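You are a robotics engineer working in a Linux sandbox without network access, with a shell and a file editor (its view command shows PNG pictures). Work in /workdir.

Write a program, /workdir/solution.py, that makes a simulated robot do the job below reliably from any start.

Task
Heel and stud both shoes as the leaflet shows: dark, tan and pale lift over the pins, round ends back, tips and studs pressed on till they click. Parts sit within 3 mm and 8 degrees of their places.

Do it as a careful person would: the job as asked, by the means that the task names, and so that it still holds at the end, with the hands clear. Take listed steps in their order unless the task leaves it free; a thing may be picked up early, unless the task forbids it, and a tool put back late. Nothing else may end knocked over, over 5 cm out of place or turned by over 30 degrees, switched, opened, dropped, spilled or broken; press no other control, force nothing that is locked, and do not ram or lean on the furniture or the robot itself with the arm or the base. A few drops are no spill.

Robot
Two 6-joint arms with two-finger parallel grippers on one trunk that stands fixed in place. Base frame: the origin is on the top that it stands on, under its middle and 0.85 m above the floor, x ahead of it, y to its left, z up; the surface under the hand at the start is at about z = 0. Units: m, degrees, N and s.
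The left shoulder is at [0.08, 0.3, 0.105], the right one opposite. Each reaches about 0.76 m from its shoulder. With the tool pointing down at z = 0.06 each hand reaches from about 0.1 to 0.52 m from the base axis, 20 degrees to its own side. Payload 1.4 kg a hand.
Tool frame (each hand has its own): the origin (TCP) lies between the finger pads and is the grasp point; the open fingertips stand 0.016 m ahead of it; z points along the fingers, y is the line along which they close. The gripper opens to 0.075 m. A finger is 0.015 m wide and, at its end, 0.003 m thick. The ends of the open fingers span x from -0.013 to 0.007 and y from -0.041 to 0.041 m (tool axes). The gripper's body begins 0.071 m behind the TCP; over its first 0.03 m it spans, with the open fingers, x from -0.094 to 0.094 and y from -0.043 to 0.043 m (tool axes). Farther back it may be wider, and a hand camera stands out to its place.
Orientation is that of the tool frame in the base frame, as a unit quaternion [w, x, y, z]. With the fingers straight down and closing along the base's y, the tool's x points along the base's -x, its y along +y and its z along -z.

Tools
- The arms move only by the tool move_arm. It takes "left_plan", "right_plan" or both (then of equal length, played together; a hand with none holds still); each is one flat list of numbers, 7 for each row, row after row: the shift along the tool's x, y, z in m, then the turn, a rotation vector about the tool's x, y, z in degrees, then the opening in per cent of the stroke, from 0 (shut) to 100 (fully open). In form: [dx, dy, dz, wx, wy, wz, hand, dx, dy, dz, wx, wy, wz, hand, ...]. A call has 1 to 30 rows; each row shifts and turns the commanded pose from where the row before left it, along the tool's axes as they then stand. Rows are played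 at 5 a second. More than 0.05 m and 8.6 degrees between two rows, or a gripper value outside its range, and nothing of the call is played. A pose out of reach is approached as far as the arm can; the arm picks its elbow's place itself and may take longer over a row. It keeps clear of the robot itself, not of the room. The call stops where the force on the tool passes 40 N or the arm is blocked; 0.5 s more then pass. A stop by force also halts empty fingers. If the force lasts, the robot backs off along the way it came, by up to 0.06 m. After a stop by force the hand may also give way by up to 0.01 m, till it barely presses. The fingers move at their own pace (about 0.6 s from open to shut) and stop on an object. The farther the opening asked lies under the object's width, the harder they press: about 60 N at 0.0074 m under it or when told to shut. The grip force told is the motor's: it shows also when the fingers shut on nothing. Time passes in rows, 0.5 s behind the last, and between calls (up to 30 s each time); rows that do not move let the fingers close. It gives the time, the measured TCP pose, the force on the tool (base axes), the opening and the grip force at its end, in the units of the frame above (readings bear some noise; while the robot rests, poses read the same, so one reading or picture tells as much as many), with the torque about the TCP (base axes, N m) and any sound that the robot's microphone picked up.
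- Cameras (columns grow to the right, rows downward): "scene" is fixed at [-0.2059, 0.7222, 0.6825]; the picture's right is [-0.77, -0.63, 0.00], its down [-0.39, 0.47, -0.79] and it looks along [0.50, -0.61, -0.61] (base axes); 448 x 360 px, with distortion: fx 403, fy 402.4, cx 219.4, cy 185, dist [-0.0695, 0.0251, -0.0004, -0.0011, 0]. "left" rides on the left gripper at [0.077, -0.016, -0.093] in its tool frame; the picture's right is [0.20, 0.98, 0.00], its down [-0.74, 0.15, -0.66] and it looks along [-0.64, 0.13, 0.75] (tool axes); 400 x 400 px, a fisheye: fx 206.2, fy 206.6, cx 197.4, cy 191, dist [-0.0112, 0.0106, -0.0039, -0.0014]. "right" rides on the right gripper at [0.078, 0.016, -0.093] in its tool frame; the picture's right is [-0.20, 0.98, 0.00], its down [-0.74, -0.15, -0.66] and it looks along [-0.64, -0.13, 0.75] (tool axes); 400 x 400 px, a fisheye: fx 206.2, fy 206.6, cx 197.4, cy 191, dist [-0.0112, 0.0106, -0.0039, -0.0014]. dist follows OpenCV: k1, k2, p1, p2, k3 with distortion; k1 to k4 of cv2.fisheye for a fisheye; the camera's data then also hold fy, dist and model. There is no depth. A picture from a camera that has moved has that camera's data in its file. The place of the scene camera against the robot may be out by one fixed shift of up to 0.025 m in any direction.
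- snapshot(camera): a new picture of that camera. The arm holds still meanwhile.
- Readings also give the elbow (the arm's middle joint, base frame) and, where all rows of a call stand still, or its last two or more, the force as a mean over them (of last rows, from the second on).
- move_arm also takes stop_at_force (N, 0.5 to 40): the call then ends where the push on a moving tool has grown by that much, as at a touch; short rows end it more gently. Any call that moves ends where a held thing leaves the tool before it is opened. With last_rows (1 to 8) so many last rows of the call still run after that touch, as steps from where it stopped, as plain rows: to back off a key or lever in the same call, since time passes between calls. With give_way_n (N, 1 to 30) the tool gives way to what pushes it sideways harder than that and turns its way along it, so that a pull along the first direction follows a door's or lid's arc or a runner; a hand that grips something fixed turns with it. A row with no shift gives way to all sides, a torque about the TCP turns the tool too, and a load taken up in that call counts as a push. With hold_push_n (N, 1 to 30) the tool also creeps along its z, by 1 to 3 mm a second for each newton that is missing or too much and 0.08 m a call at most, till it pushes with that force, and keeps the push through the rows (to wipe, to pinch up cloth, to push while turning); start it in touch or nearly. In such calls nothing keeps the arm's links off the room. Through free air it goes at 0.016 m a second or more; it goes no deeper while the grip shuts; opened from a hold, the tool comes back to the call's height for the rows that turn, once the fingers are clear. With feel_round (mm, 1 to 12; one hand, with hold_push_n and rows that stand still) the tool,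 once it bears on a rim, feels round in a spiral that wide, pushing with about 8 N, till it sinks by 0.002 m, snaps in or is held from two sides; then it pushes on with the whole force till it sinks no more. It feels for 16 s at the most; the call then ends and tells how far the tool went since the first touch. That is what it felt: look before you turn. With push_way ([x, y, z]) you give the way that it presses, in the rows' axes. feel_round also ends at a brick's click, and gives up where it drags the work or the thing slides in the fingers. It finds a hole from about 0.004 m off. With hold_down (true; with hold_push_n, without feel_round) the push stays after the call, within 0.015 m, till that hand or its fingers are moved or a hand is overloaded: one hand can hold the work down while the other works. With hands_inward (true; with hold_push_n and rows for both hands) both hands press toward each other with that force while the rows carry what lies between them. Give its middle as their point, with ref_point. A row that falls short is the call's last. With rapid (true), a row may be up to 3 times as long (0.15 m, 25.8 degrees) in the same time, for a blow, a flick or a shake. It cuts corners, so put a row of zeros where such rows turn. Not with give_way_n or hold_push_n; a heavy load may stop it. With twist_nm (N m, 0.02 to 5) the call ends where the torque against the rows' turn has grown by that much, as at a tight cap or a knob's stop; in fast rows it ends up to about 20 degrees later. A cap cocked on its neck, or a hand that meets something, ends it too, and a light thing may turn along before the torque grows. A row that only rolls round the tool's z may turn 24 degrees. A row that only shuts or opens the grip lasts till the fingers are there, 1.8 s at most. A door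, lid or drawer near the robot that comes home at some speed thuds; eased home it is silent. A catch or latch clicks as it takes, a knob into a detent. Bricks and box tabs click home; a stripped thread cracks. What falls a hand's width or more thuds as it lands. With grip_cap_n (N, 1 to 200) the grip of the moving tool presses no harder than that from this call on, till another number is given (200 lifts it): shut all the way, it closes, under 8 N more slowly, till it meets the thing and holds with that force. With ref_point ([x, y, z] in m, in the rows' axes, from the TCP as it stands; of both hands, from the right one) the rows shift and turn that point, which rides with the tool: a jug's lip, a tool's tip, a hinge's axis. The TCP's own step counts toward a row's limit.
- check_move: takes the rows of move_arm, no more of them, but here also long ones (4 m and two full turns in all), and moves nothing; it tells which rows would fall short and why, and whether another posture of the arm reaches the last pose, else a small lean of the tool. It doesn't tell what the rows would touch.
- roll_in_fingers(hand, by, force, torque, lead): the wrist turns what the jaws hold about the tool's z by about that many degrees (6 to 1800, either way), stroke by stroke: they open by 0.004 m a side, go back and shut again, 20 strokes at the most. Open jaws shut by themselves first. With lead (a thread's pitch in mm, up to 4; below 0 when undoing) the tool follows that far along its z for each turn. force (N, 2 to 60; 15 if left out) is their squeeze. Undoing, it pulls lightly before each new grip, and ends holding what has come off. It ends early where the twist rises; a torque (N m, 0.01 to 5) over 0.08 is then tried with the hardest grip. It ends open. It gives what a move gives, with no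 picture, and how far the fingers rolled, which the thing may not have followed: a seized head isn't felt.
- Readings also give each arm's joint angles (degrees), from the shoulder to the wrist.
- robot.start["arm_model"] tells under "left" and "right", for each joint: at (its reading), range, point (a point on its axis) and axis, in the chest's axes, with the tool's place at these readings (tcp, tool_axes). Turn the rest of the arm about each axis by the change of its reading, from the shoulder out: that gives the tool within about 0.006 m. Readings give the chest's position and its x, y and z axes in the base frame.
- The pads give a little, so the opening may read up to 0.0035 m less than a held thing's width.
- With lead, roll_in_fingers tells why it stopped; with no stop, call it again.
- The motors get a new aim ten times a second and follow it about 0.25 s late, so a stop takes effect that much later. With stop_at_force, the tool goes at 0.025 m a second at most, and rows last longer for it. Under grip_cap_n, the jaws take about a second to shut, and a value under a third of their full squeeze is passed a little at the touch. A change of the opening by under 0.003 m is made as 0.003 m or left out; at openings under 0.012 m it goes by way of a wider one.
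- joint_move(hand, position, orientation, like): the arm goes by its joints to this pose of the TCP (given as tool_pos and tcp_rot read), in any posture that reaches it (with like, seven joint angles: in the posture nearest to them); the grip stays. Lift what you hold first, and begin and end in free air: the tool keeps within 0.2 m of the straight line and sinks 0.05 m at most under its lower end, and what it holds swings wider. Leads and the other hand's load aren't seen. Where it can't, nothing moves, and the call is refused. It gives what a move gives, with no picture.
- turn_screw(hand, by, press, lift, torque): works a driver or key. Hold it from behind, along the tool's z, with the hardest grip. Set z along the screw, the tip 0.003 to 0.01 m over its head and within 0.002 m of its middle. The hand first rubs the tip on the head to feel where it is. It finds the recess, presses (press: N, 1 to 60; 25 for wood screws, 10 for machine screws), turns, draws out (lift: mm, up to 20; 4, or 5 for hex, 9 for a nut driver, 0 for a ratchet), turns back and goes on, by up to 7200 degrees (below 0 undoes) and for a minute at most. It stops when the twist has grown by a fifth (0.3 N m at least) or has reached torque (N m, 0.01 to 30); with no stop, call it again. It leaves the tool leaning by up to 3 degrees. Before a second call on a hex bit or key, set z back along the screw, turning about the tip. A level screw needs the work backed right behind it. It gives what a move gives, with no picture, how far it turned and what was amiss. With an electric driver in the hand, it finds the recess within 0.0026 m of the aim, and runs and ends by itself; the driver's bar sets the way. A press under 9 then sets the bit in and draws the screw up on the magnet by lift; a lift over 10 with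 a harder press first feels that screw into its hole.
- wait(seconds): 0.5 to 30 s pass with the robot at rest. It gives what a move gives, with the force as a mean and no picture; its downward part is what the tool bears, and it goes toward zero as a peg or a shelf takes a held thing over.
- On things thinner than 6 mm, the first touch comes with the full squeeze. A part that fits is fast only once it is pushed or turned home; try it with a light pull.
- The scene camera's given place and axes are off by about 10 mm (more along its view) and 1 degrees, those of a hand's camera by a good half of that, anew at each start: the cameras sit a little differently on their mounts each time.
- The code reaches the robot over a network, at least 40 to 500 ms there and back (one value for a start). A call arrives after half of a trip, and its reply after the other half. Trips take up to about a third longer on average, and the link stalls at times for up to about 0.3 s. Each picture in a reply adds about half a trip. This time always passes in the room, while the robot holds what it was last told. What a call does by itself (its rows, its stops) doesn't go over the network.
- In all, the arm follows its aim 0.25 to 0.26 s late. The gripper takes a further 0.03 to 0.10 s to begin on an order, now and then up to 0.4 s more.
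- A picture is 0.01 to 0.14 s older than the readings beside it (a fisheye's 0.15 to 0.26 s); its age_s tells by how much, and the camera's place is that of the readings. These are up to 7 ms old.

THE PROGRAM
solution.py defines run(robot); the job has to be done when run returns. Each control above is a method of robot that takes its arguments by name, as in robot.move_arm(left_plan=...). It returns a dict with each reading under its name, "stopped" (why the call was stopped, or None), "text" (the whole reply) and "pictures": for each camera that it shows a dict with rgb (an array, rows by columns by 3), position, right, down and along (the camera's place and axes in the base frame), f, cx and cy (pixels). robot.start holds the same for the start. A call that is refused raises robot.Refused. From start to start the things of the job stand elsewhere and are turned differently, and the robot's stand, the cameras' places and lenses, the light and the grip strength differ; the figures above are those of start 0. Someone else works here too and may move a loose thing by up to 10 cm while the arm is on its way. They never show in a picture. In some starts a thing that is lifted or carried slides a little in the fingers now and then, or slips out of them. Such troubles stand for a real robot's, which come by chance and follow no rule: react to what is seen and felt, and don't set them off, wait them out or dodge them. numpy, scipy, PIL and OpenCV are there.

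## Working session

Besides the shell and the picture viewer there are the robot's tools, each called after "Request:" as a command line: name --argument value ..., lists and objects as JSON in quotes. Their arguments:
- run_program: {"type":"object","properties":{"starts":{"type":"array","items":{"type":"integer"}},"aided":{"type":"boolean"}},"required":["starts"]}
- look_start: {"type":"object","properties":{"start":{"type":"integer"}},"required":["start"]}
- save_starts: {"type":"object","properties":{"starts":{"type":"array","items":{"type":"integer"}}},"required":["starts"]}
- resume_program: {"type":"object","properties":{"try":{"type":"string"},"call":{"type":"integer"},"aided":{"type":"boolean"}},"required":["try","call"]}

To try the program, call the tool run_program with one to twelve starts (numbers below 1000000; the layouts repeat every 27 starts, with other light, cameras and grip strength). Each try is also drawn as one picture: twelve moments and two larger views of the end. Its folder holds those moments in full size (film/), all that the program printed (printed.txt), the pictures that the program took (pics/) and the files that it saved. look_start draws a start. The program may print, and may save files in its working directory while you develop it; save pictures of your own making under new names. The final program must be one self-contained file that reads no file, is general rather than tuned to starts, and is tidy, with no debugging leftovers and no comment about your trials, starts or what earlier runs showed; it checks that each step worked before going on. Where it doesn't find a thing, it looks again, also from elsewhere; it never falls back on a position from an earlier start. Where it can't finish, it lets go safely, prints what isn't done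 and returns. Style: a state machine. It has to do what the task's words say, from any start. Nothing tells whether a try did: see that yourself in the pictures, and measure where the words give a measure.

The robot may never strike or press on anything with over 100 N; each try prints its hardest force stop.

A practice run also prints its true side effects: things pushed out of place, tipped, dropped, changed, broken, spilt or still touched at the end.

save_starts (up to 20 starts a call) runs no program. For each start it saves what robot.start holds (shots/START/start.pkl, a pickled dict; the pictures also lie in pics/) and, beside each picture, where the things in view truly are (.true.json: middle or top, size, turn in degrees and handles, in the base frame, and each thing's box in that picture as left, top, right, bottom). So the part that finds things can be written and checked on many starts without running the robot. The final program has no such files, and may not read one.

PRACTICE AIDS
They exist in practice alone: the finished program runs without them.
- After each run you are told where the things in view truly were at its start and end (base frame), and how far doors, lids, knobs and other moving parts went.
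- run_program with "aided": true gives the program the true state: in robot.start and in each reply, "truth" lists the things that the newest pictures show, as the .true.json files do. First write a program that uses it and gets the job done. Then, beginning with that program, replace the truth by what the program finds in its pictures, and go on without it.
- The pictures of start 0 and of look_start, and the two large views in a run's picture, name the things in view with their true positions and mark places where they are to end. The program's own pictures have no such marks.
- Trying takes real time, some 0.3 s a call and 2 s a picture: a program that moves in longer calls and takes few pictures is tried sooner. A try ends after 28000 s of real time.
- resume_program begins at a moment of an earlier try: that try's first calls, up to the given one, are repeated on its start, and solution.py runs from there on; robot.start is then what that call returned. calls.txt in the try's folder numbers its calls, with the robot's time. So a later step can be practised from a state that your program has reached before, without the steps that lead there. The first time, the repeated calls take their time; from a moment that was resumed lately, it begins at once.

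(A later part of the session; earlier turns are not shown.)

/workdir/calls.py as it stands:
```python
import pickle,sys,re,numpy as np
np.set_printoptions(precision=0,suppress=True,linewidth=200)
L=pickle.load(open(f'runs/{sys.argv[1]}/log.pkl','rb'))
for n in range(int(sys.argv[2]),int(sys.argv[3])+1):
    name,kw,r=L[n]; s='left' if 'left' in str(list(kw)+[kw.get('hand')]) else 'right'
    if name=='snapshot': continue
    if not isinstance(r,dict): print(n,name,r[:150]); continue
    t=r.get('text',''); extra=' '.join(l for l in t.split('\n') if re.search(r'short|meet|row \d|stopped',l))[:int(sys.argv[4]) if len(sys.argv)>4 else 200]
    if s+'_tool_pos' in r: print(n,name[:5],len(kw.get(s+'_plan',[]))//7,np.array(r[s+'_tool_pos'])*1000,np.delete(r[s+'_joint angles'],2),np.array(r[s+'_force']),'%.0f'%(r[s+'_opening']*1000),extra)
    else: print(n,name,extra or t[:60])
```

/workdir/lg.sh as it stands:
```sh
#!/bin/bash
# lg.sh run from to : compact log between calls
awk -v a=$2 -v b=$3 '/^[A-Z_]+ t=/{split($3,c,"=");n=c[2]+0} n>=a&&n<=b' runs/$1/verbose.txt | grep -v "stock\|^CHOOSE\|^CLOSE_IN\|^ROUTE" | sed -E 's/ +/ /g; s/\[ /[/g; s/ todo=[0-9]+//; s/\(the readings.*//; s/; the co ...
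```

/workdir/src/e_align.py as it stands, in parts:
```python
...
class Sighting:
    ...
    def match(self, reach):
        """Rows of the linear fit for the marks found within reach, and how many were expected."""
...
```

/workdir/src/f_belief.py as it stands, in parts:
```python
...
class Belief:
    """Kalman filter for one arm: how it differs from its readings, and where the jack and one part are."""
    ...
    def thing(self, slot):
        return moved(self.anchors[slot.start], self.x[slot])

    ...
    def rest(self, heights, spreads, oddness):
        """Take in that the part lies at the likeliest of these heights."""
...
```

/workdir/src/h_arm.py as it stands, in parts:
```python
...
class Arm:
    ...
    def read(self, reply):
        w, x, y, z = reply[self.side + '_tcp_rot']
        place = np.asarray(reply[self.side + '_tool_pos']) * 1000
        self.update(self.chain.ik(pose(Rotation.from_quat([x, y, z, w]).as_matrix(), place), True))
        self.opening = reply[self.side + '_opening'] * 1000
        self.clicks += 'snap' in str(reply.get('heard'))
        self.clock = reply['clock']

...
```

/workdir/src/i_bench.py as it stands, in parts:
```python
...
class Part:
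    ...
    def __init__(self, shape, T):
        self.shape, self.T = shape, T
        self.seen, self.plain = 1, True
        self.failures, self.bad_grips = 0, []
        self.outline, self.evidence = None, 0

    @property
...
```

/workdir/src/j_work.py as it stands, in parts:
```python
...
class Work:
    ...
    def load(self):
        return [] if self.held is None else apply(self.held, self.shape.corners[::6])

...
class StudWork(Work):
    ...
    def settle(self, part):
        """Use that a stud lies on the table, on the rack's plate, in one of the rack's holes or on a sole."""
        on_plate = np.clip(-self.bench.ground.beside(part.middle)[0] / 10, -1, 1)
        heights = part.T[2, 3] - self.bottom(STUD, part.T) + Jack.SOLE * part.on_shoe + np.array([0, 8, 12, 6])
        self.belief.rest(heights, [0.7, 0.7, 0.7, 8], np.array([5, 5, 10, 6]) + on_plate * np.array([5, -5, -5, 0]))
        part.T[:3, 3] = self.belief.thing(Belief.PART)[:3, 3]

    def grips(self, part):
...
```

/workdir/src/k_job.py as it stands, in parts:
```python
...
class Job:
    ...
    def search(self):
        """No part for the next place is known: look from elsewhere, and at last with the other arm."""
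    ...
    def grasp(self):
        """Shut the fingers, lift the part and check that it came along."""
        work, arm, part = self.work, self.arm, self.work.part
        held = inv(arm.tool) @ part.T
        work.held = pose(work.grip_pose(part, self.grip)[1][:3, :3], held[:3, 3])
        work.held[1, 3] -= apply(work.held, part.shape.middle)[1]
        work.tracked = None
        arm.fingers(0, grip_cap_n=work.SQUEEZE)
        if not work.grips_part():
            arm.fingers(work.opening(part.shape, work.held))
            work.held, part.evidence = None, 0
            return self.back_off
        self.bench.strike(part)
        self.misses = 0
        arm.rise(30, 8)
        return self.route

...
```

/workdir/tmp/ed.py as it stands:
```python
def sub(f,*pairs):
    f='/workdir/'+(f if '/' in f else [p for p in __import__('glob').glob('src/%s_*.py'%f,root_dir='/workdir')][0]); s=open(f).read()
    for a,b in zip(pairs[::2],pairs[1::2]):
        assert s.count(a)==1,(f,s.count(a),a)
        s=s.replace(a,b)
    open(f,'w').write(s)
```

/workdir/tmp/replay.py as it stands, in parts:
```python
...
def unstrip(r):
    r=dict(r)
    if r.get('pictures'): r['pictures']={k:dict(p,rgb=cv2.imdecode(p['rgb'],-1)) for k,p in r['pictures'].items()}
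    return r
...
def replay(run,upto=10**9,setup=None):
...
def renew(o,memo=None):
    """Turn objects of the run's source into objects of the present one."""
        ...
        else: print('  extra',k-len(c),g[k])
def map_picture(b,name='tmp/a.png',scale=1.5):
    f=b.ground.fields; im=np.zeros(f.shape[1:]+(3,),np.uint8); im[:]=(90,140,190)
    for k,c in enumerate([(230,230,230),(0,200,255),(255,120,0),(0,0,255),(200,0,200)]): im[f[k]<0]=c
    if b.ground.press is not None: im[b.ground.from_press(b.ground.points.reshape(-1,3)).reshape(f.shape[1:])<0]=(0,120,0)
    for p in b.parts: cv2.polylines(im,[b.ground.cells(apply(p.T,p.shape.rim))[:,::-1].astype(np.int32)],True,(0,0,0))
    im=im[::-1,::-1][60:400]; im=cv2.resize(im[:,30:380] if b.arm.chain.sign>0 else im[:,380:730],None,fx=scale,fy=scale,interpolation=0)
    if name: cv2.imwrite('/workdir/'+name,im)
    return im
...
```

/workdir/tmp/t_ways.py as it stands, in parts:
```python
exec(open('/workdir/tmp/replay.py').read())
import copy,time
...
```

```bash
cd /workdir && ./lg.sh 028_start4 693 800 150 | grep -vE "^ (locate|settle|plan)" | head -90; python3 calls.py 028_start4 705 730 40
```

```text
REACH t=1199 call=693
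GRASP t=1212 call=701
 measure True o19 #704 open 16.8 [-0.7 -1.3 11.1] slant 45
CARRY t=1216 call=704
 measure True o18 #707 open 16.8 [-0.6 -1.3 10.8] slant 44
 jack True 0.78/52/h3/s0.7 #707 held at [0.1 2.8 20.2] | err [1. -2.1 -1.2] tilt 8/17
FIT t=1222 call=707
 measure True o18 #709 open 16.8 [-0.6 -1.2 10.5] slant 44
 jack True 0.79/53/h2/s0.7 #709 held at [1.9 1.4 12.3] | err [0.9 -2.5 -1.1] tilt 8/16
 measure True o18 #713 open 17.6 [-0.5 -1.4 10.2] slant 44
 jack True 0.75/52/h2/s4.9 #713 held at [1.1 -3.5 3.6] | err [0.8 -2.6 -0.8] tilt 3/14
 thread False [0. 0.] [1.1 -3.5 3.6] | err [0.8 -2.6 -0.8] tilt 3/14
 measure True o19 #716 open 17.6 [-0.6 -1. 10. ] slant 42
FIT t=1239 call=716
 measure True o19 #718 open 17.6 [-0.5 -1. 9.8] slant 42
 jack True 0.79/53/h2/s2.5 #718 held at [2.2 1.2 11.9] | err [0.2 -1.7 -1.4] tilt 9/16
 measure True o18 #722 open 17.6 [-0.4 -1.1 9.7] slant 43
 jack True 0.77/53/h2/s4.8 #722 held at [0.5 -3.5 3.8] | err [1.2 -2.8 -0.6] tilt 2/13
 thread False [0. 0.] [0.5 -3.5 3.8] | err [1.2 -2.8 -0.6] tilt 2/13
 measure True o16 #725 open 17.6 [-0.4 -0.9 9.5] slant 43
CALIBRATE t=1257 call=725
 find_jack True 0.80/81/h3/s0.5 [244. 48.5 -0. ]
 jack True 0.70/39/h2/s2.1 #731 held at [-45.6 -132.9 37.4] | err [2.9 -2.3 0.2] tilt 16/20
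 jack True 0.95/39/h3/s0.5 #734 held at [-54.7 -40.1 64.7] | err [-0.3 -1.6 -0.7] tilt 9/15
 measure True o19 #735 open 17.6 [-0.7 -0.2 9.6] slant 43
CARRY t=1272 call=735
 measure True o18 #738 open 17.6 [-0.5 -0.7 9.4] slant 42
 jack True 0.78/52/h3/s0.6 #738 held at [0.6 1.2 20.8] | err [0.6 -1.6 -0.5] tilt 10/15
FIT t=1278 call=738
 measure True o19 #740 open 17.6 [-0.5 -0.9 9.3] slant 42
 jack True 0.79/53/h3/s1.9 #740 held at [1.2 1.9 12.2] | err [0.3 -2. -1.1] tilt 10/15
 measure True o16 #744 open 17.4 [-0.3 -1.1 9.2] slant 43
 jack True 0.74/50/h2/s4.7 #744 held at [-1.3 -2.6 5.3] | err [0.4 -2.8 -1. ] tilt 1/12
 wobble (4, 3) [1. -0.7 -1.1]
 measure True o18 #746 open 17.4 [-0.1 -1.2 9. ] slant 42
 jack True 0.75/52/h2/s2.7 #746 held at [-0.3 -4.4 4.1] | err [0.4 -2.6 -0.2] tilt 2/12
 thread False [0. 0.] [-0.3 -4.4 4.1] | err [0.4 -2.6 -0.2] tilt 2/12
 measure True o18 #749 open 17.4 [-0.2 -0.8 8.9] slant 42
FIT t=1299 call=749
 measure True o19 #751 open 17.4 [-0.3 -0.4 9. ] slant 42
 jack True 0.82/54/h2/s2.4 #751 held at [1.6 1.9 12.5] | err [-0.3 -2. -0.8] tilt 10/15
 measure True o20 #753 open 17.4 [-0.1 -0.7 8.9] slant 43
 jack True 0.75/52/h2/s1.1 #753 held at [-1. 2.4 10.4] | err [0. -2.4 -0.9] tilt 9/15
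 measure True o16 #757 open 17.4 [0. -1.1 8.8] slant 42
 jack True 0.76/51/h2/s4.9 #757 held at [-5. -2.7 5.8] | err [0.7 -2.7 -0.5] tilt 3/12
 thread False [2.5 0. ] [-5. -2.7 5.8] | err [0.7 -2.7 -0.5] tilt 3/12
 measure True o16 #760 open 17.4 [-0.3 0.1 9.1] slant 43
FIT t=1319 call=760
 measure True o19 #762 open 17.4 [-0.2 0. 9.1] slant 43
 jack True 0.82/55/h2/s2.5 #762 held at [2.8 -0.9 11.9] | err [-0.2 -1.8 -0.4] tilt 9/14
 measure True o15 #766 open 17.3 [-0.1 -0.8 8.7] slant 42
 jack True 0.77/53/h2/s4.1 #766 held at [0.1 -4. 4.4] | err [-0.2 -3.1 -1. ] tilt 4/10
 thread False [-2.5 0. ] [0.1 -4. 4.4] | err [-0.2 -3.1 -1. ] tilt 4/10
 measure True o16 #769 open 17.3 [-0.3 -0.3 8.9] slant 42
FIT t=1336 call=769
 measure True o17 #771 open 17.3 [-0.4 0.1 9. ] slant 42
 jack True 0.83/53/h2/s3.9 #771 held at [3.9 4.3 10.8] | err [-1.1 -1.6 -0.5] tilt 9/13
 measure True o15 #775 open 17.0 [-0.9 0.2 8.7] slant 40
 jack True 0.76/52/h2/s3.6 #775 held at [-0.6 -2.4 5.2] | err [-0.9 -1.5 -1.1] tilt 4/3
 wobble (4, 3) [0.9 0.6 -0.2]
 measure True o14 #777 open 16.8 [-1. 0.3 8.7] slant 40
 jack True 0.75/50/h2/s0.7 #777 held at [-0.5 -1.6 5.4] | err [-0.7 -1.7 -0.9] tilt 5/3
 thread False [0. 5.] [-0.5 -1.6 5.4] | err [-0.7 -1.7 -0.9] tilt 5/3
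 measure True o17 #780 open 16.8 [-1.1 0.2 8.6] slant 40
FIT t=1358 call=780
 measure True o17 #782 open 16.8 [-1.2 0.4 8.6] slant 40
 jack True 0.79/56/h3/s1.5 #782 held at [-2.2 -2.8 10.3] | err [-1.2 -1.5 -1. ] tilt 11/9
 measure True o17 #786 open 16.8 [-1.2 0.4 8.6] slant 40
 jack True 0.74/51/h2/s3.1 #786 held at [-6.1 -6.7 5.9] | err [-0.5 -1.8 -0.5] tilt 2/3
 thread False [0. -5.] [-6.1 -6.7 5.9] | err [-0.5 -1.8 -0.5] tilt 2/3
 measure True o17 #789 open 16.8 [-1.1 0.4 8.7] slant 41
TURN t=1375 call=789
 ways ['0:[399.2 -190.7 18.1] t42', '1:[399.6 -191. 18.1] t42']
 measure True o17 #793 open 16.8 [-1.2 0.5 8.7] slant 41
REACH t=1388 call=797
705 move_ 14 [264. -43. 151.] [ 51. -20. 125.  28.  90.  -0.] [2. 3. 2.] 17 
706 joint 0 [264. -43. 151.] [ 51. -20. 125.  28.  90.  -0.] [2. 2. 2.] 17 
708 move_ 3 [267. -44. 143.] [ 51. -19. 126.  26.  90.   0.] [-2. -1.  0.] 17 
710 move_ 6 [268. -42. 135.] [ 51. -19. 128.  23.  90.   0.] [1. 1. 4.] 17 
711 move_ 13 [264. -52. 133.] [ 51. -21. 130.  24.  91.  -0.] [7. 4. 4.] 18 
712 move_ 14 [266. -51. 136.] [ 51. -16. 123.  32.  92.  -0.] [-2. -3.  6.] 18 
714 move_ 4 [265. -50. 143.] [ 51. -14. 119.  37.  91.   0.] [-2. -1. -1.] 18 
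715 joint 0 [265. -50. 143.] [ 51. -14. 119.  37.  91.   0.] [-3. -2. -3.] 18 
717 move_ 3 [267. -44. 142.] [ 51. -19. 126.  27.  90.  -0.] [2. 2. 3.] 18 
719 move_ 6 [268. -41. 135.] [ 51. -19. 128.  23.  90.  -0.] [ 1. -0.  4.] 18 
720 move_ 13 [264. -52. 133.] [ 51. -21. 130.  25.  91.  -1.] [4. 4. 4.] 18 
721 move_ 14 [265. -50. 137.] [ 51. -15. 121.  34.  91.  -1.] [-2. -4.  7.] 18 
723 move_ 4 [265. -50. 140.] [ 51. -13. 118.  38.  91.  -0.] [-1. -3. -3.] 18 
724 joint 0 [265. -50. 140.] [ 51. -13. 118.  38.  91.  -0.] [-3. -3. -3.] 18 
726 move_ 6 [ 246. -131.  203.] [ 38. -18. 103.  67.  78. -18.] [-2.  1. -3.] 18 
727 joint 0 [ 247. -131.  206.] [ 38. -18. 103.  68.  78. -18.] [-3.  0. -3.] 18 
729 move_ 8 [ 212. -176.  182.] [ 30. -16. 105.  86.  65. -68.] [0. 1. 0.] 18 
730 joint 0 [ 211. -176.  182.] [ 30. -16. 105.  86.  65. -68.] [0. 2. 1.] 18 
```

```bash
cd /workdir && ./lg.sh 028_start12 388 430 150 | head -40; python3 calls.py 028_start12 392 405 90; ./lg.sh 028_start12 660 745 150 | grep -vE "^ (settle)" | tail -60
```

```text
GRASP t=608 call=390
 measure True o18 #393 open 15.4 [2.7 0.4 13.9] slant 35
CARRY t=612 call=393
 measure True o18 #396 open 16.2 [2.7 0.4 13.9] slant 36
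 jack True 0.93/28/h2/s1.0 #396 held at [-0.2 2.5 19.7] | err [0.2 -1.9 -0.5] tilt 14/15
FIT t=619 call=396
 measure True o18 #398 open 16.2 [2.7 0.4 13.9] slant 37
 jack True 0.93/28/h2/s1.1 #398 held at [-0.4 1.7 11.1] | err [0. -1.7 -1.2] tilt 14/16
 STOPPED move_arm stopped in row 10 (right hand): the held thing left the tool
 HEARD thud call 400
 RAISE stopped in row 10 (right hand): the held thing left the tool
RECOVER t=627 call=400
LOSE t=628 call=401
VERIFY t=631 call=403
 jack True 0.97/32/h2/s1.0 #404
 in_place False o0 #404 | err [1.5 -36.1 -0.3] tilt 0/0
INSPECT t=631 call=404
 find_jack True 0.81/80/h4/s0.5 [220.3 58.4 -0. ]
 jack True 0.74/45/h1/s1.7 #410
 jack True 0.95/39/h6/s0.7 #413
 jack False 0.60/9/h2/s0.5 0.60/9/h2/s0.4 #416
 in_place False o0 #416 | err [1.5 -36.1 -0.4] tilt 0/0
 jack True 0.84/51/h6/s1.3 #419
SURVEY t=655 call=419
REACH t=674 call=428
 plan stud [172.7 -151.3 11.5] 1:390/35
 plan stud [172.7 -151.3 11.5] 2:378/35
 plan stud [172.7 -151.3 11.5] 3:90/35
 locate True o36 #435 [173.4 -151.6 10.5] off [-1.2 0.7 55. ] | err [-0. 0.2 -1. ] tilt 0/0
392 move_ 5 [ 338. -358.   58.] [ -9. -18. 139.  23.  96.   4.] [-0. -1. -3.] 15 
394 move_ 20 [295. 138. 183.] [62. 14. 89. 25. 89. -4.] [-2. -5. -2.] 16 
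395 joint 0 [295. 138. 183.] [62. 14. 89. 25. 89. -4.] [-1. -6. -3.] 16 
397 move_ 3 [297. 136. 175.] [62. 13. 93. 22. 89. -4.] [3. 8. 3.] 16 
399 move_ 5 [298. 137. 169.] [62. 13. 95. 19. 89. -4.] [2. 5. 2.] 16 
400 move_ 13 [286. 129. 163.] [62. 11. 97. 20. 88. -3.] [ 0. -0. -0.] 0 stopped in row 10 (right hand): the held thing left the tool; the commanded pose is now th
401 joint 0 [286. 128. 163.] [62. 11. 97. 20. 88. -3.] [ 0.  0. -1.] 0 
402 move_ 1 [286. 128. 163.] [62. 11. 97. 20. 88. -3.] [ 0. -1. -1.] 27 
403 move_ 4 [288. 126. 182.] [61. 11. 93. 24. 88. -3.] [-1. -0. -3.] 27 
405 move_ 9 [ 266. -117.  220.] [ 37. -19. 103.  62.  77. -22.] [3. 2. 3.] 27 
SEARCH t=1071 call=662
SEARCH t=1077 call=665
SEARCH t=1084 call=668
SEARCH t=1090 call=671
SEARCH t=1096 call=674
CHANGE_OVER t=1096 call=674
CALIBRATE t=1103 call=676
 find_jack True 0.98/46/h0/s0.6 [227.5 55.4 -0. ]
 jack True 0.83/63/h0/s0.8 #682
 jack True 0.86/50/h1/s0.8 #685
SURVEY t=1116 call=685
REACH t=1136 call=697
 plan stud [399.3 215.2 17.4] 48:335/20
 locate True o30 #701 [397.2 213.9 16.5] off [2.6 -0.6 56.3] | err [-6.7 1. 6.9] tilt 42/41
 locate True o29 #703 [398.6 213.4 13.5] off [-1.5 0.6 20.9] | err [-5. 0.6 3.9] tilt 42/41
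 locate True o33 #705 [395.8 213.9 16.8] off [0.6 -1.4 1. ] | err [-7.2 0.6 7.2] tilt 42/41
GRASP t=1150 call=705
BACK_OFF t=1153 call=707
REACH t=1154 call=708
 plan stud [395.8 213.9 16.8] 74:337/35
 locate True o32 #712 [396.5 214.7 15.4] off [-1.2 -0.4 53.9] | err [-6.4 1.4 5.8] tilt 42/41
 locate True o28 #714 [398.3 214.3 12.9] off [-2.1 0.8 19.5] | err [-4.3 1.1 3.3] tilt 42/41
 locate True o33 #716 [394.8 215.7 16.3] off [0.5 0.5 2.1] | err [-7.4 2.7 6.7] tilt 42/41
 locate True o35 #718 [395.4 215.3 16. ] off [-0.2 1.2 -0.8] | err [-6.6 2.2 6.4] tilt 42/41
GRASP t=1167 call=718
BACK_OFF t=1170 call=720
REACH t=1172 call=721
 plan stud [395.4 215.3 16. ] 92:341/20
 locate True o31 #725 [398. 213.2 16.5] off [-2.7 0.8 53.6] | err [-3.9 -0.7 6.9] tilt 42/41
 locate True o31 #727 [398.9 213.5 15. ] off [-1.1 0.6 19. ] | err [-2.9 0.4 5.3] tilt 42/41
 locate True o32 #729 [396.9 213.4 17. ] off [0.4 -0.1 0.2] | err [-4.6 0.2 7.4] tilt 42/41
GRASP t=1183 call=729
BACK_OFF t=1186 call=731
REACH t=1188 call=732
 plan stud [396.9 213.4 17. ] 109:342/20
 locate True o36 #736 [405. 206. 16.3] off [-8.7 8. 55.1] | err [-3.3 0.7 6.7] tilt 42/41
RETHINK t=1192 call=736
REACH t=1192 call=736
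 plan stud [405. 206. 16.3] 25:270/-7
 locate True o36 #740 [408.8 204.9 12.8] off [-5.5 0.3 57.9] | err [1.1 -0.5 3.2] tilt 42/41
 locate True o36 #742 [409.4 204.9 12.1] off [-1.6 -0.2 18.5] | err [1.6 -0.7 2.5] tilt 42/41
 locate True o36 #744 [408.4 206.4 16.7] off [-0.6 -0.3 0.6] | err [1.1 0.3 7. ] tilt 42/41
GRASP t=1206 call=744
```

```bash
cd /workdir && cat src/f_belief.py; ./lg.sh 028_start12 690 750 150 | grep -E "settle"; grep -h -A4 "^GRASP" runs/02[478]_start*/verbose.txt | grep -B1 -h "^BACK_OFF" | grep -c GRASP; cat runs/02[478]_start*/verbose.txt | grep -c "^GRASP"
```

```text
# ---------------------------------------------------------------------------- calibration

class Belief:
    """Kalman filter for one arm: how it differs from its readings, and where the jack and one part are."""
    OFFSET, SAG, SLACK, PLAY, DRIFT, STAND, MOUNT, JACK, PART = (slice(6 * i, 6 * i + 6) for i in range(9))
    MEAN = np.r_[np.zeros(6), 0, 0.04, 0.18, 0.15, 0.09, 0, 0, 0, 0, 0.16, 0.3, 0,
                 -0.165, -0.025, 0, -0.02, -0.07, -0.055, np.zeros(10), -0.8, np.zeros(19)]
    WANDER = np.array([0.07, 0.07, 0.07, 0.15, 0.15, 0.12])
    SPREAD = np.r_[0.6, 0.7, 0.7, 3, 1, 3, 0.001, 0.08, 0.1, 0.2, 0.2, 0.001, 0.001, 0.02, 0.02, 0.15, 0.15, 0.001,
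                   0.05, 0.03, 0.03, 0.04, 0.05, 0.05, WANDER, 12, 6, 6, 0.3, 0.6, 0.01, 4, 4, 6, 0.5, 0.5, 0.5,
                   np.ones(12)]

    def __init__(self, chain):
        self.chain = chain
        self.x, self.P = self.MEAN.copy(), np.diag(self.SPREAD ** 2)
        self.anchors = {self.JACK.start: pose(), self.PART.start: pose()}

    def factors(self, q, way):
        """What each joint's offset, sag, slack, play and drift are multiplied by in this posture."""
        weight = self.chain.weight(q)
        return np.array([np.ones(6), weight, np.tanh(weight / 0.15), way, np.ones(6)])

    def bias(self, q, way):
        return (self.factors(q, way) * self.x[:30].reshape(5, 6)).sum(0)

    def stand(self):
        return moved(pose(), self.x[self.STAND])

    def mount(self):
        return self.chain.camera @ moved(pose(), self.x[self.MOUNT])

    def tool(self, q, way):
        return self.stand() @ self.chain.fk(q + self.bias(q, way))

    def joints(self, T, way=np.zeros(6)):
        """The readings at which the tool truly is at T, or None."""
        true = self.chain.ik(inv(self.stand()) @ T)
        return None if true is None else true - self.bias(true - self.x[self.OFFSET], way)

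    def thing(self, slot):
        return moved(self.anchors[slot.start], self.x[slot])

    def place(self, slot, T, spread):
        """Start afresh with the jack or a part at T."""
        self.anchors[slot.start], self.x[slot] = T, 0
        self.P[slot], self.P[:, slot] = 0, 0
        self.loosen(slot, spread)

    def loosen(self, slot, spread):
        self.P[slot, slot] += np.diag(np.square(spread))

    def doubt(self):
        """Trust what has been learnt about the joints less."""
        self.P[:30, :30] += np.diag((0.3 * self.SPREAD[:30]) ** 2)

    def wander(self, travel):
        """Let the part of the joints' error that the model lacks fade with their travel."""
        keep = np.exp(-(length(travel) / 40 + np.abs(travel) / 10))
        self.x[self.DRIFT] *= keep
        self.P[self.DRIFT] *= keep[:, None]
        self.P[:, self.DRIFT] *= keep
        self.loosen(self.DRIFT, self.WANDER * np.sqrt(1 - keep ** 2))

    def predict(self, slot, q, way):
        """Pose in the camera's frame of the thing in a slot (None: of the tool), and its Jacobian."""
        stand, mount = self.stand(), self.mount()
        tool, points, axes = self.chain.links(q + self.bias(q, way))
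        tool, points, axes = stand @ tool, apply(stand, points), axes @ stand[:3, :3].T
        camera = tool @ mount
        thing = tool if slot is None else self.thing(slot)

        def swing(axes, points):
            return np.vstack([np.cross(axes, thing[:3, 3] - points).T * RAD, axes.T])

        def free_motion(T):
            return np.hstack([np.vstack([T[:3, :3], np.zeros((3, 3))]), swing(T[:3, :3].T, T[:3, 3])])

        H = np.zeros((6, len(self.x)))
        H[:, self.MOUNT] = -free_motion(camera)
        if slot is not None:
            H[:, :30] = -np.tile(swing(axes, points), 5) * self.factors(q, way).ravel()
            H[:, self.STAND] = -free_motion(stand)
            H[:, slot] = np.eye(6)
        return inv(camera) @ thing, np.kron(np.eye(2), camera[:3, :3].T) @ H

    def expect(self, slot, q, way):
        Z, H = self.predict(slot, q, way)
        return Z, H @ self.P @ H.T + np.diag([0.1, 0.1, 0.1, 0.05, 0.05, 0.05]) ** 2

    def learn(self, slot, q, way, seen, information, pull=0):
        """Take in that the thing in a slot was seen at a pose in the camera's frame."""
        start = self.x.copy()
        for _ in range(3):
            Z, H = self.predict(slot, q, way)
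            gain = self.P @ H.T @ np.linalg.inv(np.eye(6) + information @ H @ self.P @ H.T)
            gap = difference(Z, seen) + H @ (start - self.x)
            self.x = start + gain @ (pull - information @ gap)
        self.P = self.P - gain @ information @ H @ self.P
        self.P = (self.P + self.P.T) / 2
        if slot is not None:
            self.anchors[slot.start], self.x[slot] = self.thing(slot), 0

    def rest(self, heights, spreads, oddness):
        """Take in that the part lies at the likeliest of these heights."""
        k = self.PART.start + 2
        gaps, variances = heights - self.thing(self.PART)[2, 3], self.P[k, k] + np.square(spreads)
        best = np.argmin(gaps ** 2 / variances + np.log(variances) + oddness)
        gain = self.P[k] / variances[best]
        self.x, self.P = self.x + gain * gaps[best], self.P - np.outer(gain, self.P[k])

 settle 13.5 -> 17.1 board -54
 settle 12.9 -> 17.0 board -56
 settle 15.0 -> 17.2 board -52
 settle 12.1 -> 16.8 board -42
49
829
```

```bash
cd /workdir && cat > tmp/a.py <<'E'
import re,glob
for f in sorted(glob.glob('/workdir/runs/02[78]_start*/verbose.txt')):
    L=[l for l in open(f).read().split('\n')]
    for i,l in enumerate(L):
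        if l.startswith('GRASP'):
            nxt=[x for x in L[i+1:i+5] if re.match('[A-Z]',x)][0]
            if nxt.startswith('BACK_OFF'):
                prev=[x for x in L[max(i-8,0):i] if 'locate' in x][-1]; st=[x for x in L[max(i-6,0):i] if 'settle' in x]
                pl=[x for x in L[max(i-40,0):i] if 'plan' in x][-1].split()
                print(f.split('/')[3][2:],pl[1],pl[-1],re.sub(r'\s+',' ',prev[10:]),st[-1].split('board')[1] if st else '')
E
python3 tmp/a.py | cut -c1-170; cat > tmp/a.py <<'E'
exec(open('/workdir/tmp/replay.py').read())
job=replay('028_start12',703); b=renew(job.bench); im=map_picture(b,None)
log=pickle.load(open('/workdir/runs/028_start12/log.pkl','rb'))
p=cv2.imdecode(log[701][2]['pictures']['left']['rgb'],-1)[...,::-1]
cv2.imwrite('tmp/a.png',np.hstack([im,cv2.resize(p,(510,510))]))
E
python3 tmp/a.py
```

```text
7_start23 stud 0:414/35 True o36 #461 [294.5 130.7 145.9] off [0.5 0.4 0.6] | err [ -6.6 -11.7 4.4] tilt 0/0  302
7_start23 stud 0:426/35 True o36 #474 [253.8 168.6 141.9] off [-1.5 -0.4 0.4] | err [ -6.8 -13.2 1.4] tilt 0/0  338
7_start23 stud 8:90/35 True o24 #487 [297.3 128.9 146.1] off [ 0.6 -1.3 -1. ] | err [ -3.4 -13.5 4.6] tilt 0/0  298
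7_start23 stud 19:414/35 True o36 #498 [251.2 168.7 145.9] off [-0.5 0.6 0.1] | err [ -9. -13.3 5.3] tilt 0/0  338
7_start23 stud 14:390/35 True o36 #509 [293.5 133.2 145.8] off [-1.7 -0.3 -0.5] | err [-8.5 -8.2 4.3] tilt 0/0  304
7_start23 stud 32:438/35 True o36 #520 [254.4 166.5 145.9] off [-0.5 -1.3 -0.5] | err [ -5.8 -15. 5.3] tilt 0/0  336
7_start23 stud 33:90/35 True o30 #995 [297.3 128.3 145.7] off [-1.3 0.2 0.1] | err [ 0.3 -6.6 5.1] tilt 0/0  298
7_start23 stud 57:414/35 True o36 #1006 [252. 168.7 145.9] off [ 1.5 -0.3 -0.3] | err [-3.1 -5.1 5.2] tilt 0/0  338
7_start23 stud 39:390/35 True o36 #1023 [292.7 133.3 145.1] off [ 0.7 -0. 2.8] | err [-4.8 -1.1 4.4] tilt 0/0  302
7_start23 stud 70:438/35 True o36 #1034 [254.6 166.4 146. ] off [ 0.9 -0.4 -1.4] | err [-0.7 -7.1 5.3] tilt 0/0  336
7_start23 stud 53:438/35 True o34 #1074 [295.8 128.3 145.7] off [ 0.2 -1.2 -0.3] | err [-1.2 -6.4 5. ] tilt 0/0  298
7_start23 stud 95:414/35 True o36 #1085 [251.7 168.6 145.9] off [-0.6 -0.4 -0.1] | err [-3.5 -4.9 5.1] tilt 0/0  338
7_start23 stud 65:390/35 True o36 #1096 [293.3 132.7 145.8] off [ 0.4 -0.4 -0.4] | err [-4.1 -1.6 5. ] tilt 0/0  302
7_start23 stud 108:438/35 True o36 #1107 [252.4 162.2 146.3] off [ 0.4 -0.8 -0.6] | err [ -2.9 -11.3 5.6] tilt 0/0  332
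7_start23 stud 77:90/35 True o25 #1144 [297.4 128.9 146.1] off [-0.9 -1. -0.6] | err [ 0.3 -6. 5.3] tilt 0/0  298
7_start23 stud 133:414/35 True o36 #1159 [251.4 168.9 145.8] off [ 0.5 -0.1 -1. ] | err [-3.9 -4.9 5. ] tilt 0/0  338
7_start23 stud 86:402/35 True o36 #1170 [293.6 131. 145.6] off [ 0.4 0.8 -0.4] | err [-3.8 -3.5 4.8] tilt 0/0  300
7_start23 stud 103:90/35 True o19 #1262 [297.4 128. 146.3] off [-0.7 -0.7 -0.8] | err [ 0.2 -6.8 5.4] tilt 0/0  298
7_start23 stud 146:438/35 True o36 #1273 [253.7 166.9 146. ] off [-0.6 -1. -1.4] | err [-1.4 -7. 5.1] tilt 0/0  336
7_start23 stud 171:414/35 True o35 #1317 [252. 168.1 146. ] off [ 0.7 -1.8 -1.9] | err [-3.4 -5.6 5.1] tilt 0/0  338
7_start23 stud 184:438/35 True o36 #1418 [254.2 166.7 146. ] off [-0.6 -0.2 -0.1] | err [-1.1 -7.3 5. ] tilt 0/0  336
7_start23 stud 209:414/35 True o36 #1429 [250.3 166.7 146.2] off [ 0.6 -1.2 0.2] | err [-5.1 -7.3 5.3] tilt 0/0  336
7_start23 stud 222:438/35 True o36 #1446 [254.2 166.8 146. ] off [ 0.5 0.9 -1. ] | err [-1.1 -7.1 5.1] tilt 0/0  606
7_start23 stud 247:414/35 True o36 #1467 [251.5 168.5 145.7] off [-0.2 0. 0.8] | err [-3.9 -5.4 4.7] tilt 0/0  608
7_start23 stud 260:438/35 True o36 #1484 [254.4 167.2 146. ] off [-0.8 -1.6 0.4] | err [-0.9 -6.7 5. ] tilt 0/0  581
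7_start23 stud 285:414/35 True o36 #1501 [252.3 168.8 146. ] off [ 0.5 -0.3 -0.2] | err [-3. -5. 5.] tilt 0/0  581
7_start23 stud 298:438/35 True o36 #1514 [254.5 166.6 145.9] off [-0.1 0.2 -1.4] | err [-0.8 -7.3 4.9] tilt 0/0  579
7_start23 stud 0:402/35 True o36 #1528 [290.5 -69.2 145.8] off [0.9 0.3 0. ] | err [-6.3 -3.9 5. ] tilt 0/0  341
7_start23 stud 0:414/35 True o35 #1539 [249.9 -32.5 145.9] off [-0.5 0.7 0.9] | err [-5. -6.1 5.1] tilt 0/0  390
7_start23 stud 4:90/35 True o22 #1594 [295.8 -71.7 146.3] off [ 0.7 -0.9 -0.9] | err [-0.8 -6.1 5.4] tilt 0/0  338
7_start30 stud 0:426/35 True o36 #717 [299.2 162. 145.6] off [-0.4 1. -0.7] | err [-3.7 -7.4 5.1] tilt 0/0  334
7_start30 stud 0:414/35 True o35 #773 [295.2 -37.8 145.5] off [-0.6 -0. -1.1] | err [-5.3 -6.4 4.9] tilt 0/0  134
7_start30 stud 4:102/35 True o29 #784 [301.6 -39.3 145.6] off [-0.6 -0.5 -1.3] | err [ 1.7 -8. 5. ] tilt 0/0  132
7_start30 stud 6:366/35 True o36 #797 [295.1 -31. 145. ] off [-0.6 -0.3 0.5] | err [-5.2 1. 4.3] tilt 0/0  140
7_start30 stud 23:354/35 True o36 #808 [294.7 -29.6 145.4] off [-0.8 -0.1 0. ] | err [-5.4 2.6 4.7] tilt 0/0  142
7_start30 stud 26:426/35 True o29 #819 [297.6 -37.8 145.6] off [ 0.8 -0.2 -0.2] | err [-2.3 -5.9 4.9] tilt 0/0  134
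7_start30 stud 36:102/35 True o27 #830 [301.4 -39.5 145.7] off [-0.6 -0.8 -0.1] | err [ 1.9 -7.7 4.9] tilt 0/0  132
7_start30 stud 40:402/35 True o32 #841 [294.8 -35.9 146.1] off [ 0.7 0.1 -1.3] | err [-5. -3.8 5.3] tilt 0/0  136
7_start30 stud 45:390/20 True o36 #852 [295.3 -33.9 146.2] off [1. 0.3 0.6] | err [-4.5 -1.6 5.4] tilt 0/0  138
7_start30 stud 0:426/35 True o36 #863 [298.9 124.5 146.1] off [ 0. -0. 0.1] | err [38.6 -4.7 5.4] tilt 0/0  296
7_start30 stud 0:426/35 True o36 #874 [257.5 163.4 146. ] off [ 0.1 0.1 -0.5] | err [-3.7 -7.6 5.4] tilt 0/0  334
7_start30 stud 8:390/35 True o36 #885 [296.9 128.6 145.9] off [ 0.3 0.1 -0.9] | err [36.2 -0.3 5.2] tilt 0/0  300
8_start12 stud 5:282/35 True o18 #498 [ 279.1 -381.5 18.3] off [-0.2 -1.9 -1.5] | err [-0.3 5.4 6.6] tilt 0/0  8
8_start12 stud 48:335/20 True o33 #705 [395.8 213.9 16.8] off [ 0.6 -1.4 1. ] | err [-7.2 0.6 7.2] tilt 42/41  -54
8_start12 stud 74:337/35 True o35 #718 [395.4 215.3 16. ] off [-0.2 1.2 -0.8] | err [-6.6 2.2 6.4] tilt 42/41  -56
8_start12 stud 92:341/20 True o32 #729 [396.9 213.4 17. ] off [ 0.4 -0.1 0.2] | err [-4.6 0.2 7.4] tilt 42/41  -52
8_start14 tip 34:0/20 True 1.00/47/h0/s0.7 #299 [265.2 456.1 14.5] off [1.6 0.7 1.6] | err [ 2.4 -3.6 1.5] tilt 0/0 dyaw -1 
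8_start14 tip 8:-90/20 True 1.00/47/h0/s0.4 #332 [268. 409.8 13.1] off [-1.9 -0.7 -1. ] | err [ 3.8 -2.7 0.1] tilt 1/0 dyaw -0 
8_start18 tip 3:-90/20 True 0.98/46/h0/s1.7 #312 [316.7 418.3 12.5] off [-0.5 0.5 2. ] | err [ 0.7 -2. -0.5] tilt 1/0 dyaw -1 
8_start7 tip 2:-90/20 True 0.98/46/h0/s0.3 #322 [266.9 410.2 13.2] off [-0.8 -0. 0.2] | err [ 0.3 -1.4 0.2] tilt 1/0 dyaw -1 
```

View /workdir/tmp/a.png

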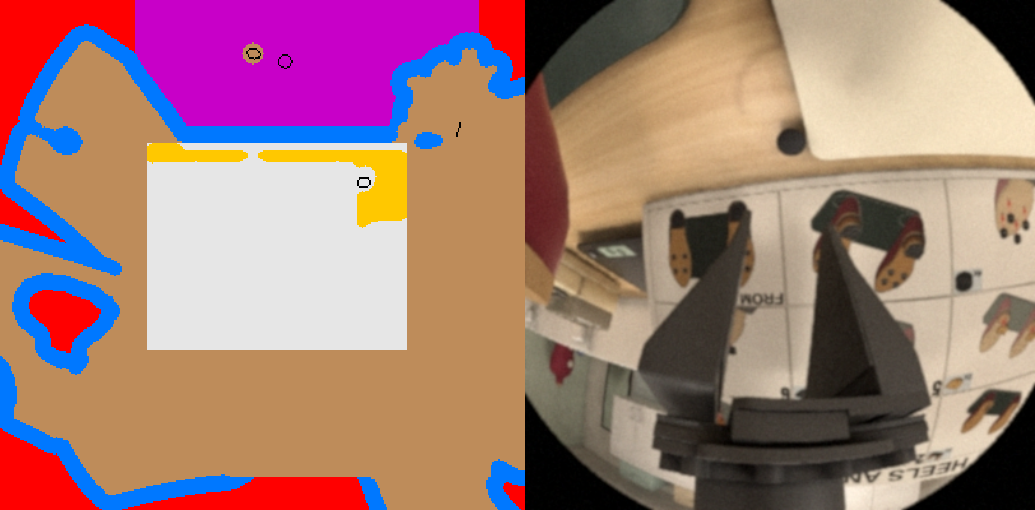

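```bash
cd /workdir && python3 calls.py 028_start7 320 326 40; python3 calls.py 028_start18 310 316 40; python3 calls.py 028_start14 297 303 40;  python3 calls.py 028_start14 330 336 40; ./lg.sh 028_start7 322 345 150 | head -20
```

```text
321 move_ 3 [271. 412.  30.] [-31.  -9. 134.  42.  74. -47.] [-3. -2. -1.] 68 
323 move_ 1 [272. 414.  34.] [-31.  -9. 133.  43.  75. -47.] [-0. -1.  2.] 0 
324 move_ 1 [274. 418.  34.] [-31.  -9. 133.  42.  75. -47.] [ 0. -0.  2.] 68 
325 move_ 4 [274. 415.  64.] [-31. -11. 128.  50.  75. -47.] [-0.  1. -3.] 68 
326 check_move every row is in reach
311 move_ 3 [330. 410.  30.] [-20.   3. 123.  42. 105.  51.] [ 1.  2. -1.] 68 
313 move_ 1 [332. 410.  35.] [-20.   2. 122.  42. 105.  51.] [-0.  0.  1.] 0 
314 move_ 1 [332. 410.  35.] [-20.   2. 122.  42. 105.  51.] [-0.  1. -0.] 68 
315 move_ 4 [333. 412.  65.] [-21.   1. 117.  50. 105.  51.] [-0. -0. -3.] 68 
316 check_move every row is in reach
298 move_ 2 [268. 449.  31.] [-38.  -4. 130.  40.  78. -33.] [-2. -1.  1.] 64 
300 move_ 1 [270. 448.  32.] [-38.  -4. 130.  41.  78. -32.] [-3. -3.  0.] 0 
301 move_ 1 [270. 450.  32.] [-38.  -4. 130.  40.  79. -33.] [-2. -0. -1.] 64 
302 move_ 4 [269. 451.  61.] [-38.  -6. 125.  48.  79. -32.] [ 2.  1. -2.] 64 
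303 check_move every row is in reach
331 move_ 3 [270. 404.  28.] [-22.  -4. 130.  53. 111.  84.] [-1.  2. -2.] 69 
333 move_ 1 [272. 404.  34.] [-22.  -5. 129.  54. 111.  84.] [ 1. -0.  2.] 0 
334 move_ 1 [272. 404.  34.] [-22.  -5. 129.  54. 111.  84.] [0. 1. 0.] 68 
335 move_ 4 [272. 405.  64.] [-22.  -7. 124.  62. 111.  84.] [ 0. -1. -3.] 68 
336 check_move every row is in reach
GRASP t=429 call=322
BACK_OFF t=434 call=324
REACH t=435 call=325
 plan tip [266.9 410.2 13.2] 21:-90/10
 locate True 1.00/47/h0/s0.1 #329 [279.9 406.8 13.1] off [-14.4 2.7 54.2] | err [0.3 -0.9 0. ] tilt 2/0 dyaw 0
 locate True 1.00/47/h0/s0.5 #331 [280. 406.7 13. ] off [-1.7 -1. 16.7] | err [0.4 -1. -0. ] tilt 2/0 dyaw 0
 locate True 0.98/46/h0/s0.5 #333 [280.1 406.7 13. ] off [-1.4 -0.9 -1.7] | err [0.6 -1. -0. ] tilt 2/0 dyaw 0
GRASP t=443 call=333
 measure True 0.93/27/h0/s3.7 1.00/29/h0/s1.1 #336 open 48.6 [-1.7 -2.5 12.3] slant 7
CARRY t=446 call=336
 measure True 0.97/29/h0/s0.7 0.97/29/h0/s0.3 #339 open 50.7 [-1.6 -2.6 12.1] slant 8
 jack True 0.91/39/h4/s0.7 #339 held at [-2.8 0.5 19.1] | err [1.5 0.7 1.1] tilt 1/3 dyaw 0
FIT t=453 call=339
 measure True 0.97/29/h0/s0.5 0.97/29/h0/s0.2 #341 open 50.7 [-1.4 -2.6 12.2] slant 8
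 jack True 0.93/41/h4/s1.1 #341 held at [-0.9 0.3 6.2] | err [1.4 0.5 0.2] tilt 0/2 dyaw 0
 measure True 0.97/29/h0/s0.2 0.97/29/h0/s0.3 #343 open 50.7 [-1.3 -2.6 12.1] slant 8
 jack True 0.93/41/h4/s2.5 #343 held at [-0.4 0.6 6.8] | err [1.9 0.7 0.8] tilt 0/2 dyaw -0
 measure True 0.97/29/h0/s0.4 0.97/29/h0/s0.3 #345 open 50.7 [-1.5 -2.6 11.9] slant 8
 jack True 0.95/42/h4/s2.2 #345 held at [0.1 0.7 2.4] | err [0.4 0.8 1.4] tilt 0/2 dyaw -0
 thread True [0. 0.] [0.1 0.7 2.4] | err [0.4 0.8 1.4] tilt 0/2 dyaw -0
```

```bash
cd /workdir && cat > tmp/e1.py <<'E'
exec(open('/workdir/tmp/ed.py').read())
sub('i','''        self.outline, self.evidence = None, 0
''','''        self.outline, self.evidence, self.ceiling = None, 0, np.inf
''')
sub('j','''        self.belief.rest(heights, [0.7, 0.7, 0.7, 8], np.array([5, 5, 10, 6]) + on_plate * np.array([5, -5, -5, 0]))
        part.T[:3, 3] = self.belief.thing(Belief.PART)[:3, 3]
''','''        oddness = np.array([5, 5, 10, 6]) + on_plate * np.array([5, -5, -5, 0]) + 15 * (heights > part.ceiling)
        self.belief.rest(heights, [0.7, 0.7, 0.7, 8], oddness)
        part.T[:3, 3], part.ceiling = self.belief.thing(Belief.PART)[:3, 3], np.inf
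''')
sub('k','''            work.held, part.evidence = None, 0
''','''            work.held, part.evidence, part.ceiling = None, 0, part.T[2, 3] - 2
''')
E
python3 tmp/e1.py; cat > tmp/a.py <<'E'
import re,glob,pickle,numpy as np
for f in sorted(glob.glob('/workdir/runs/02[3478]_start*/verbose.txt')):
    L=open(f).read().split('\n')
    for i,l in enumerate(L):
        if l.startswith('LOSE'):
            prev=[x for x in L[max(i-30,0):i] if re.match('[A-Z]',x)][-3:]
            n=int(re.search(r'call=(\d+)',l)[1]); log=pickle.load(open(f.replace('verbose.txt','log.pkl'),'rb'))
            def tr(k):
                while not(isinstance(log[k][2],dict) and log[k][2].get('truth')): k-=1
                return log[k][2]['truth']
            odd=[(x['name'][:4],[round(c*1000) for c in x['centre']],x['tilt']) for x in tr(min(n+14,len(log)-1)) if re.search('lift|tip',x['name']) and x['tilt']>20]
            print(f.split('/')[3],l,[p.split()[0] for p in prev],[x[:70] for x in L[i-6:i] if 'STOPPED' in x or 'HEARD' in x],odd)
E
python3 tmp/a.py | cut -c1-330
```

```text
023_start11 LOSE t=480 call=329 todo=9 ['CLOSE_IN', 'GRASP', 'RECOVER'] ['   STOPPED move_arm stopped in row 2 (left hand): the held thing left '] []
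023_start14 LOSE t=252 call=154 todo=12 ['ROUTE', 'CARRY', 'RECOVER'] ['   STOPPED move_arm stopped in row 20 (left hand): the held thing left'] [('pale', [198, 355, 13], 180)]
024_start16 LOSE t=81 call=58 todo=15 ['ROUTE', 'TURN', 'RECOVER'] ['   STOPPED move_arm stopped in row 13 (left hand): the held thing left'] []
027_start21 LOSE t=87 call=58 todo=15 ['ROUTE', 'CARRY', 'RECOVER'] ['   STOPPED move_arm stopped in row 4 (left hand): the held thing left '] []
027_start23 LOSE t=1731 call=1289 todo=2 ['ROUTE', 'CARRY', 'RECOVER'] ['   STOPPED move_arm stopped in row 2 (right hand): the held thing left'] []
027_start23 LOSE t=2130 call=1563 todo=1 ['ROUTE', 'CARRY', 'ROUTE'] ['   HEARD pop call 1560', '   STOPPED joint_move stopped (right hand): the held thing left the to'] []
027_start26 LOSE t=54 call=32 todo=16 ['ROUTE', 'CARRY', 'RECOVER'] ['   STOPPED move_arm stopped in row 7 (left hand): the held thing left '] []
027_start30 LOSE t=999 call=611 todo=1 ['CLOSE_IN', 'GRASP', 'RECOVER'] ['   STOPPED move_arm stopped in row 3 (right hand): the force on the to'] []
028_start12 LOSE t=628 call=401 todo=6 ['CARRY', 'FIT', 'RECOVER'] ['   STOPPED move_arm stopped in row 10 (right hand): the held thing lef', '   HEARD thud call 400'] []
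028_start18 LOSE t=239 call=205 todo=11 ['CLOSE_IN', 'GRASP', 'RECOVER'] ['   STOPPED move_arm stopped in row 5 (left hand): the held thing left '] []
028_start7 LOSE t=306 call=233 todo=10 ['CLOSE_IN', 'GRASP', 'RECOVER'] ['   STOPPED move_arm stopped in row 1 (left hand): the held thing left '] []
```

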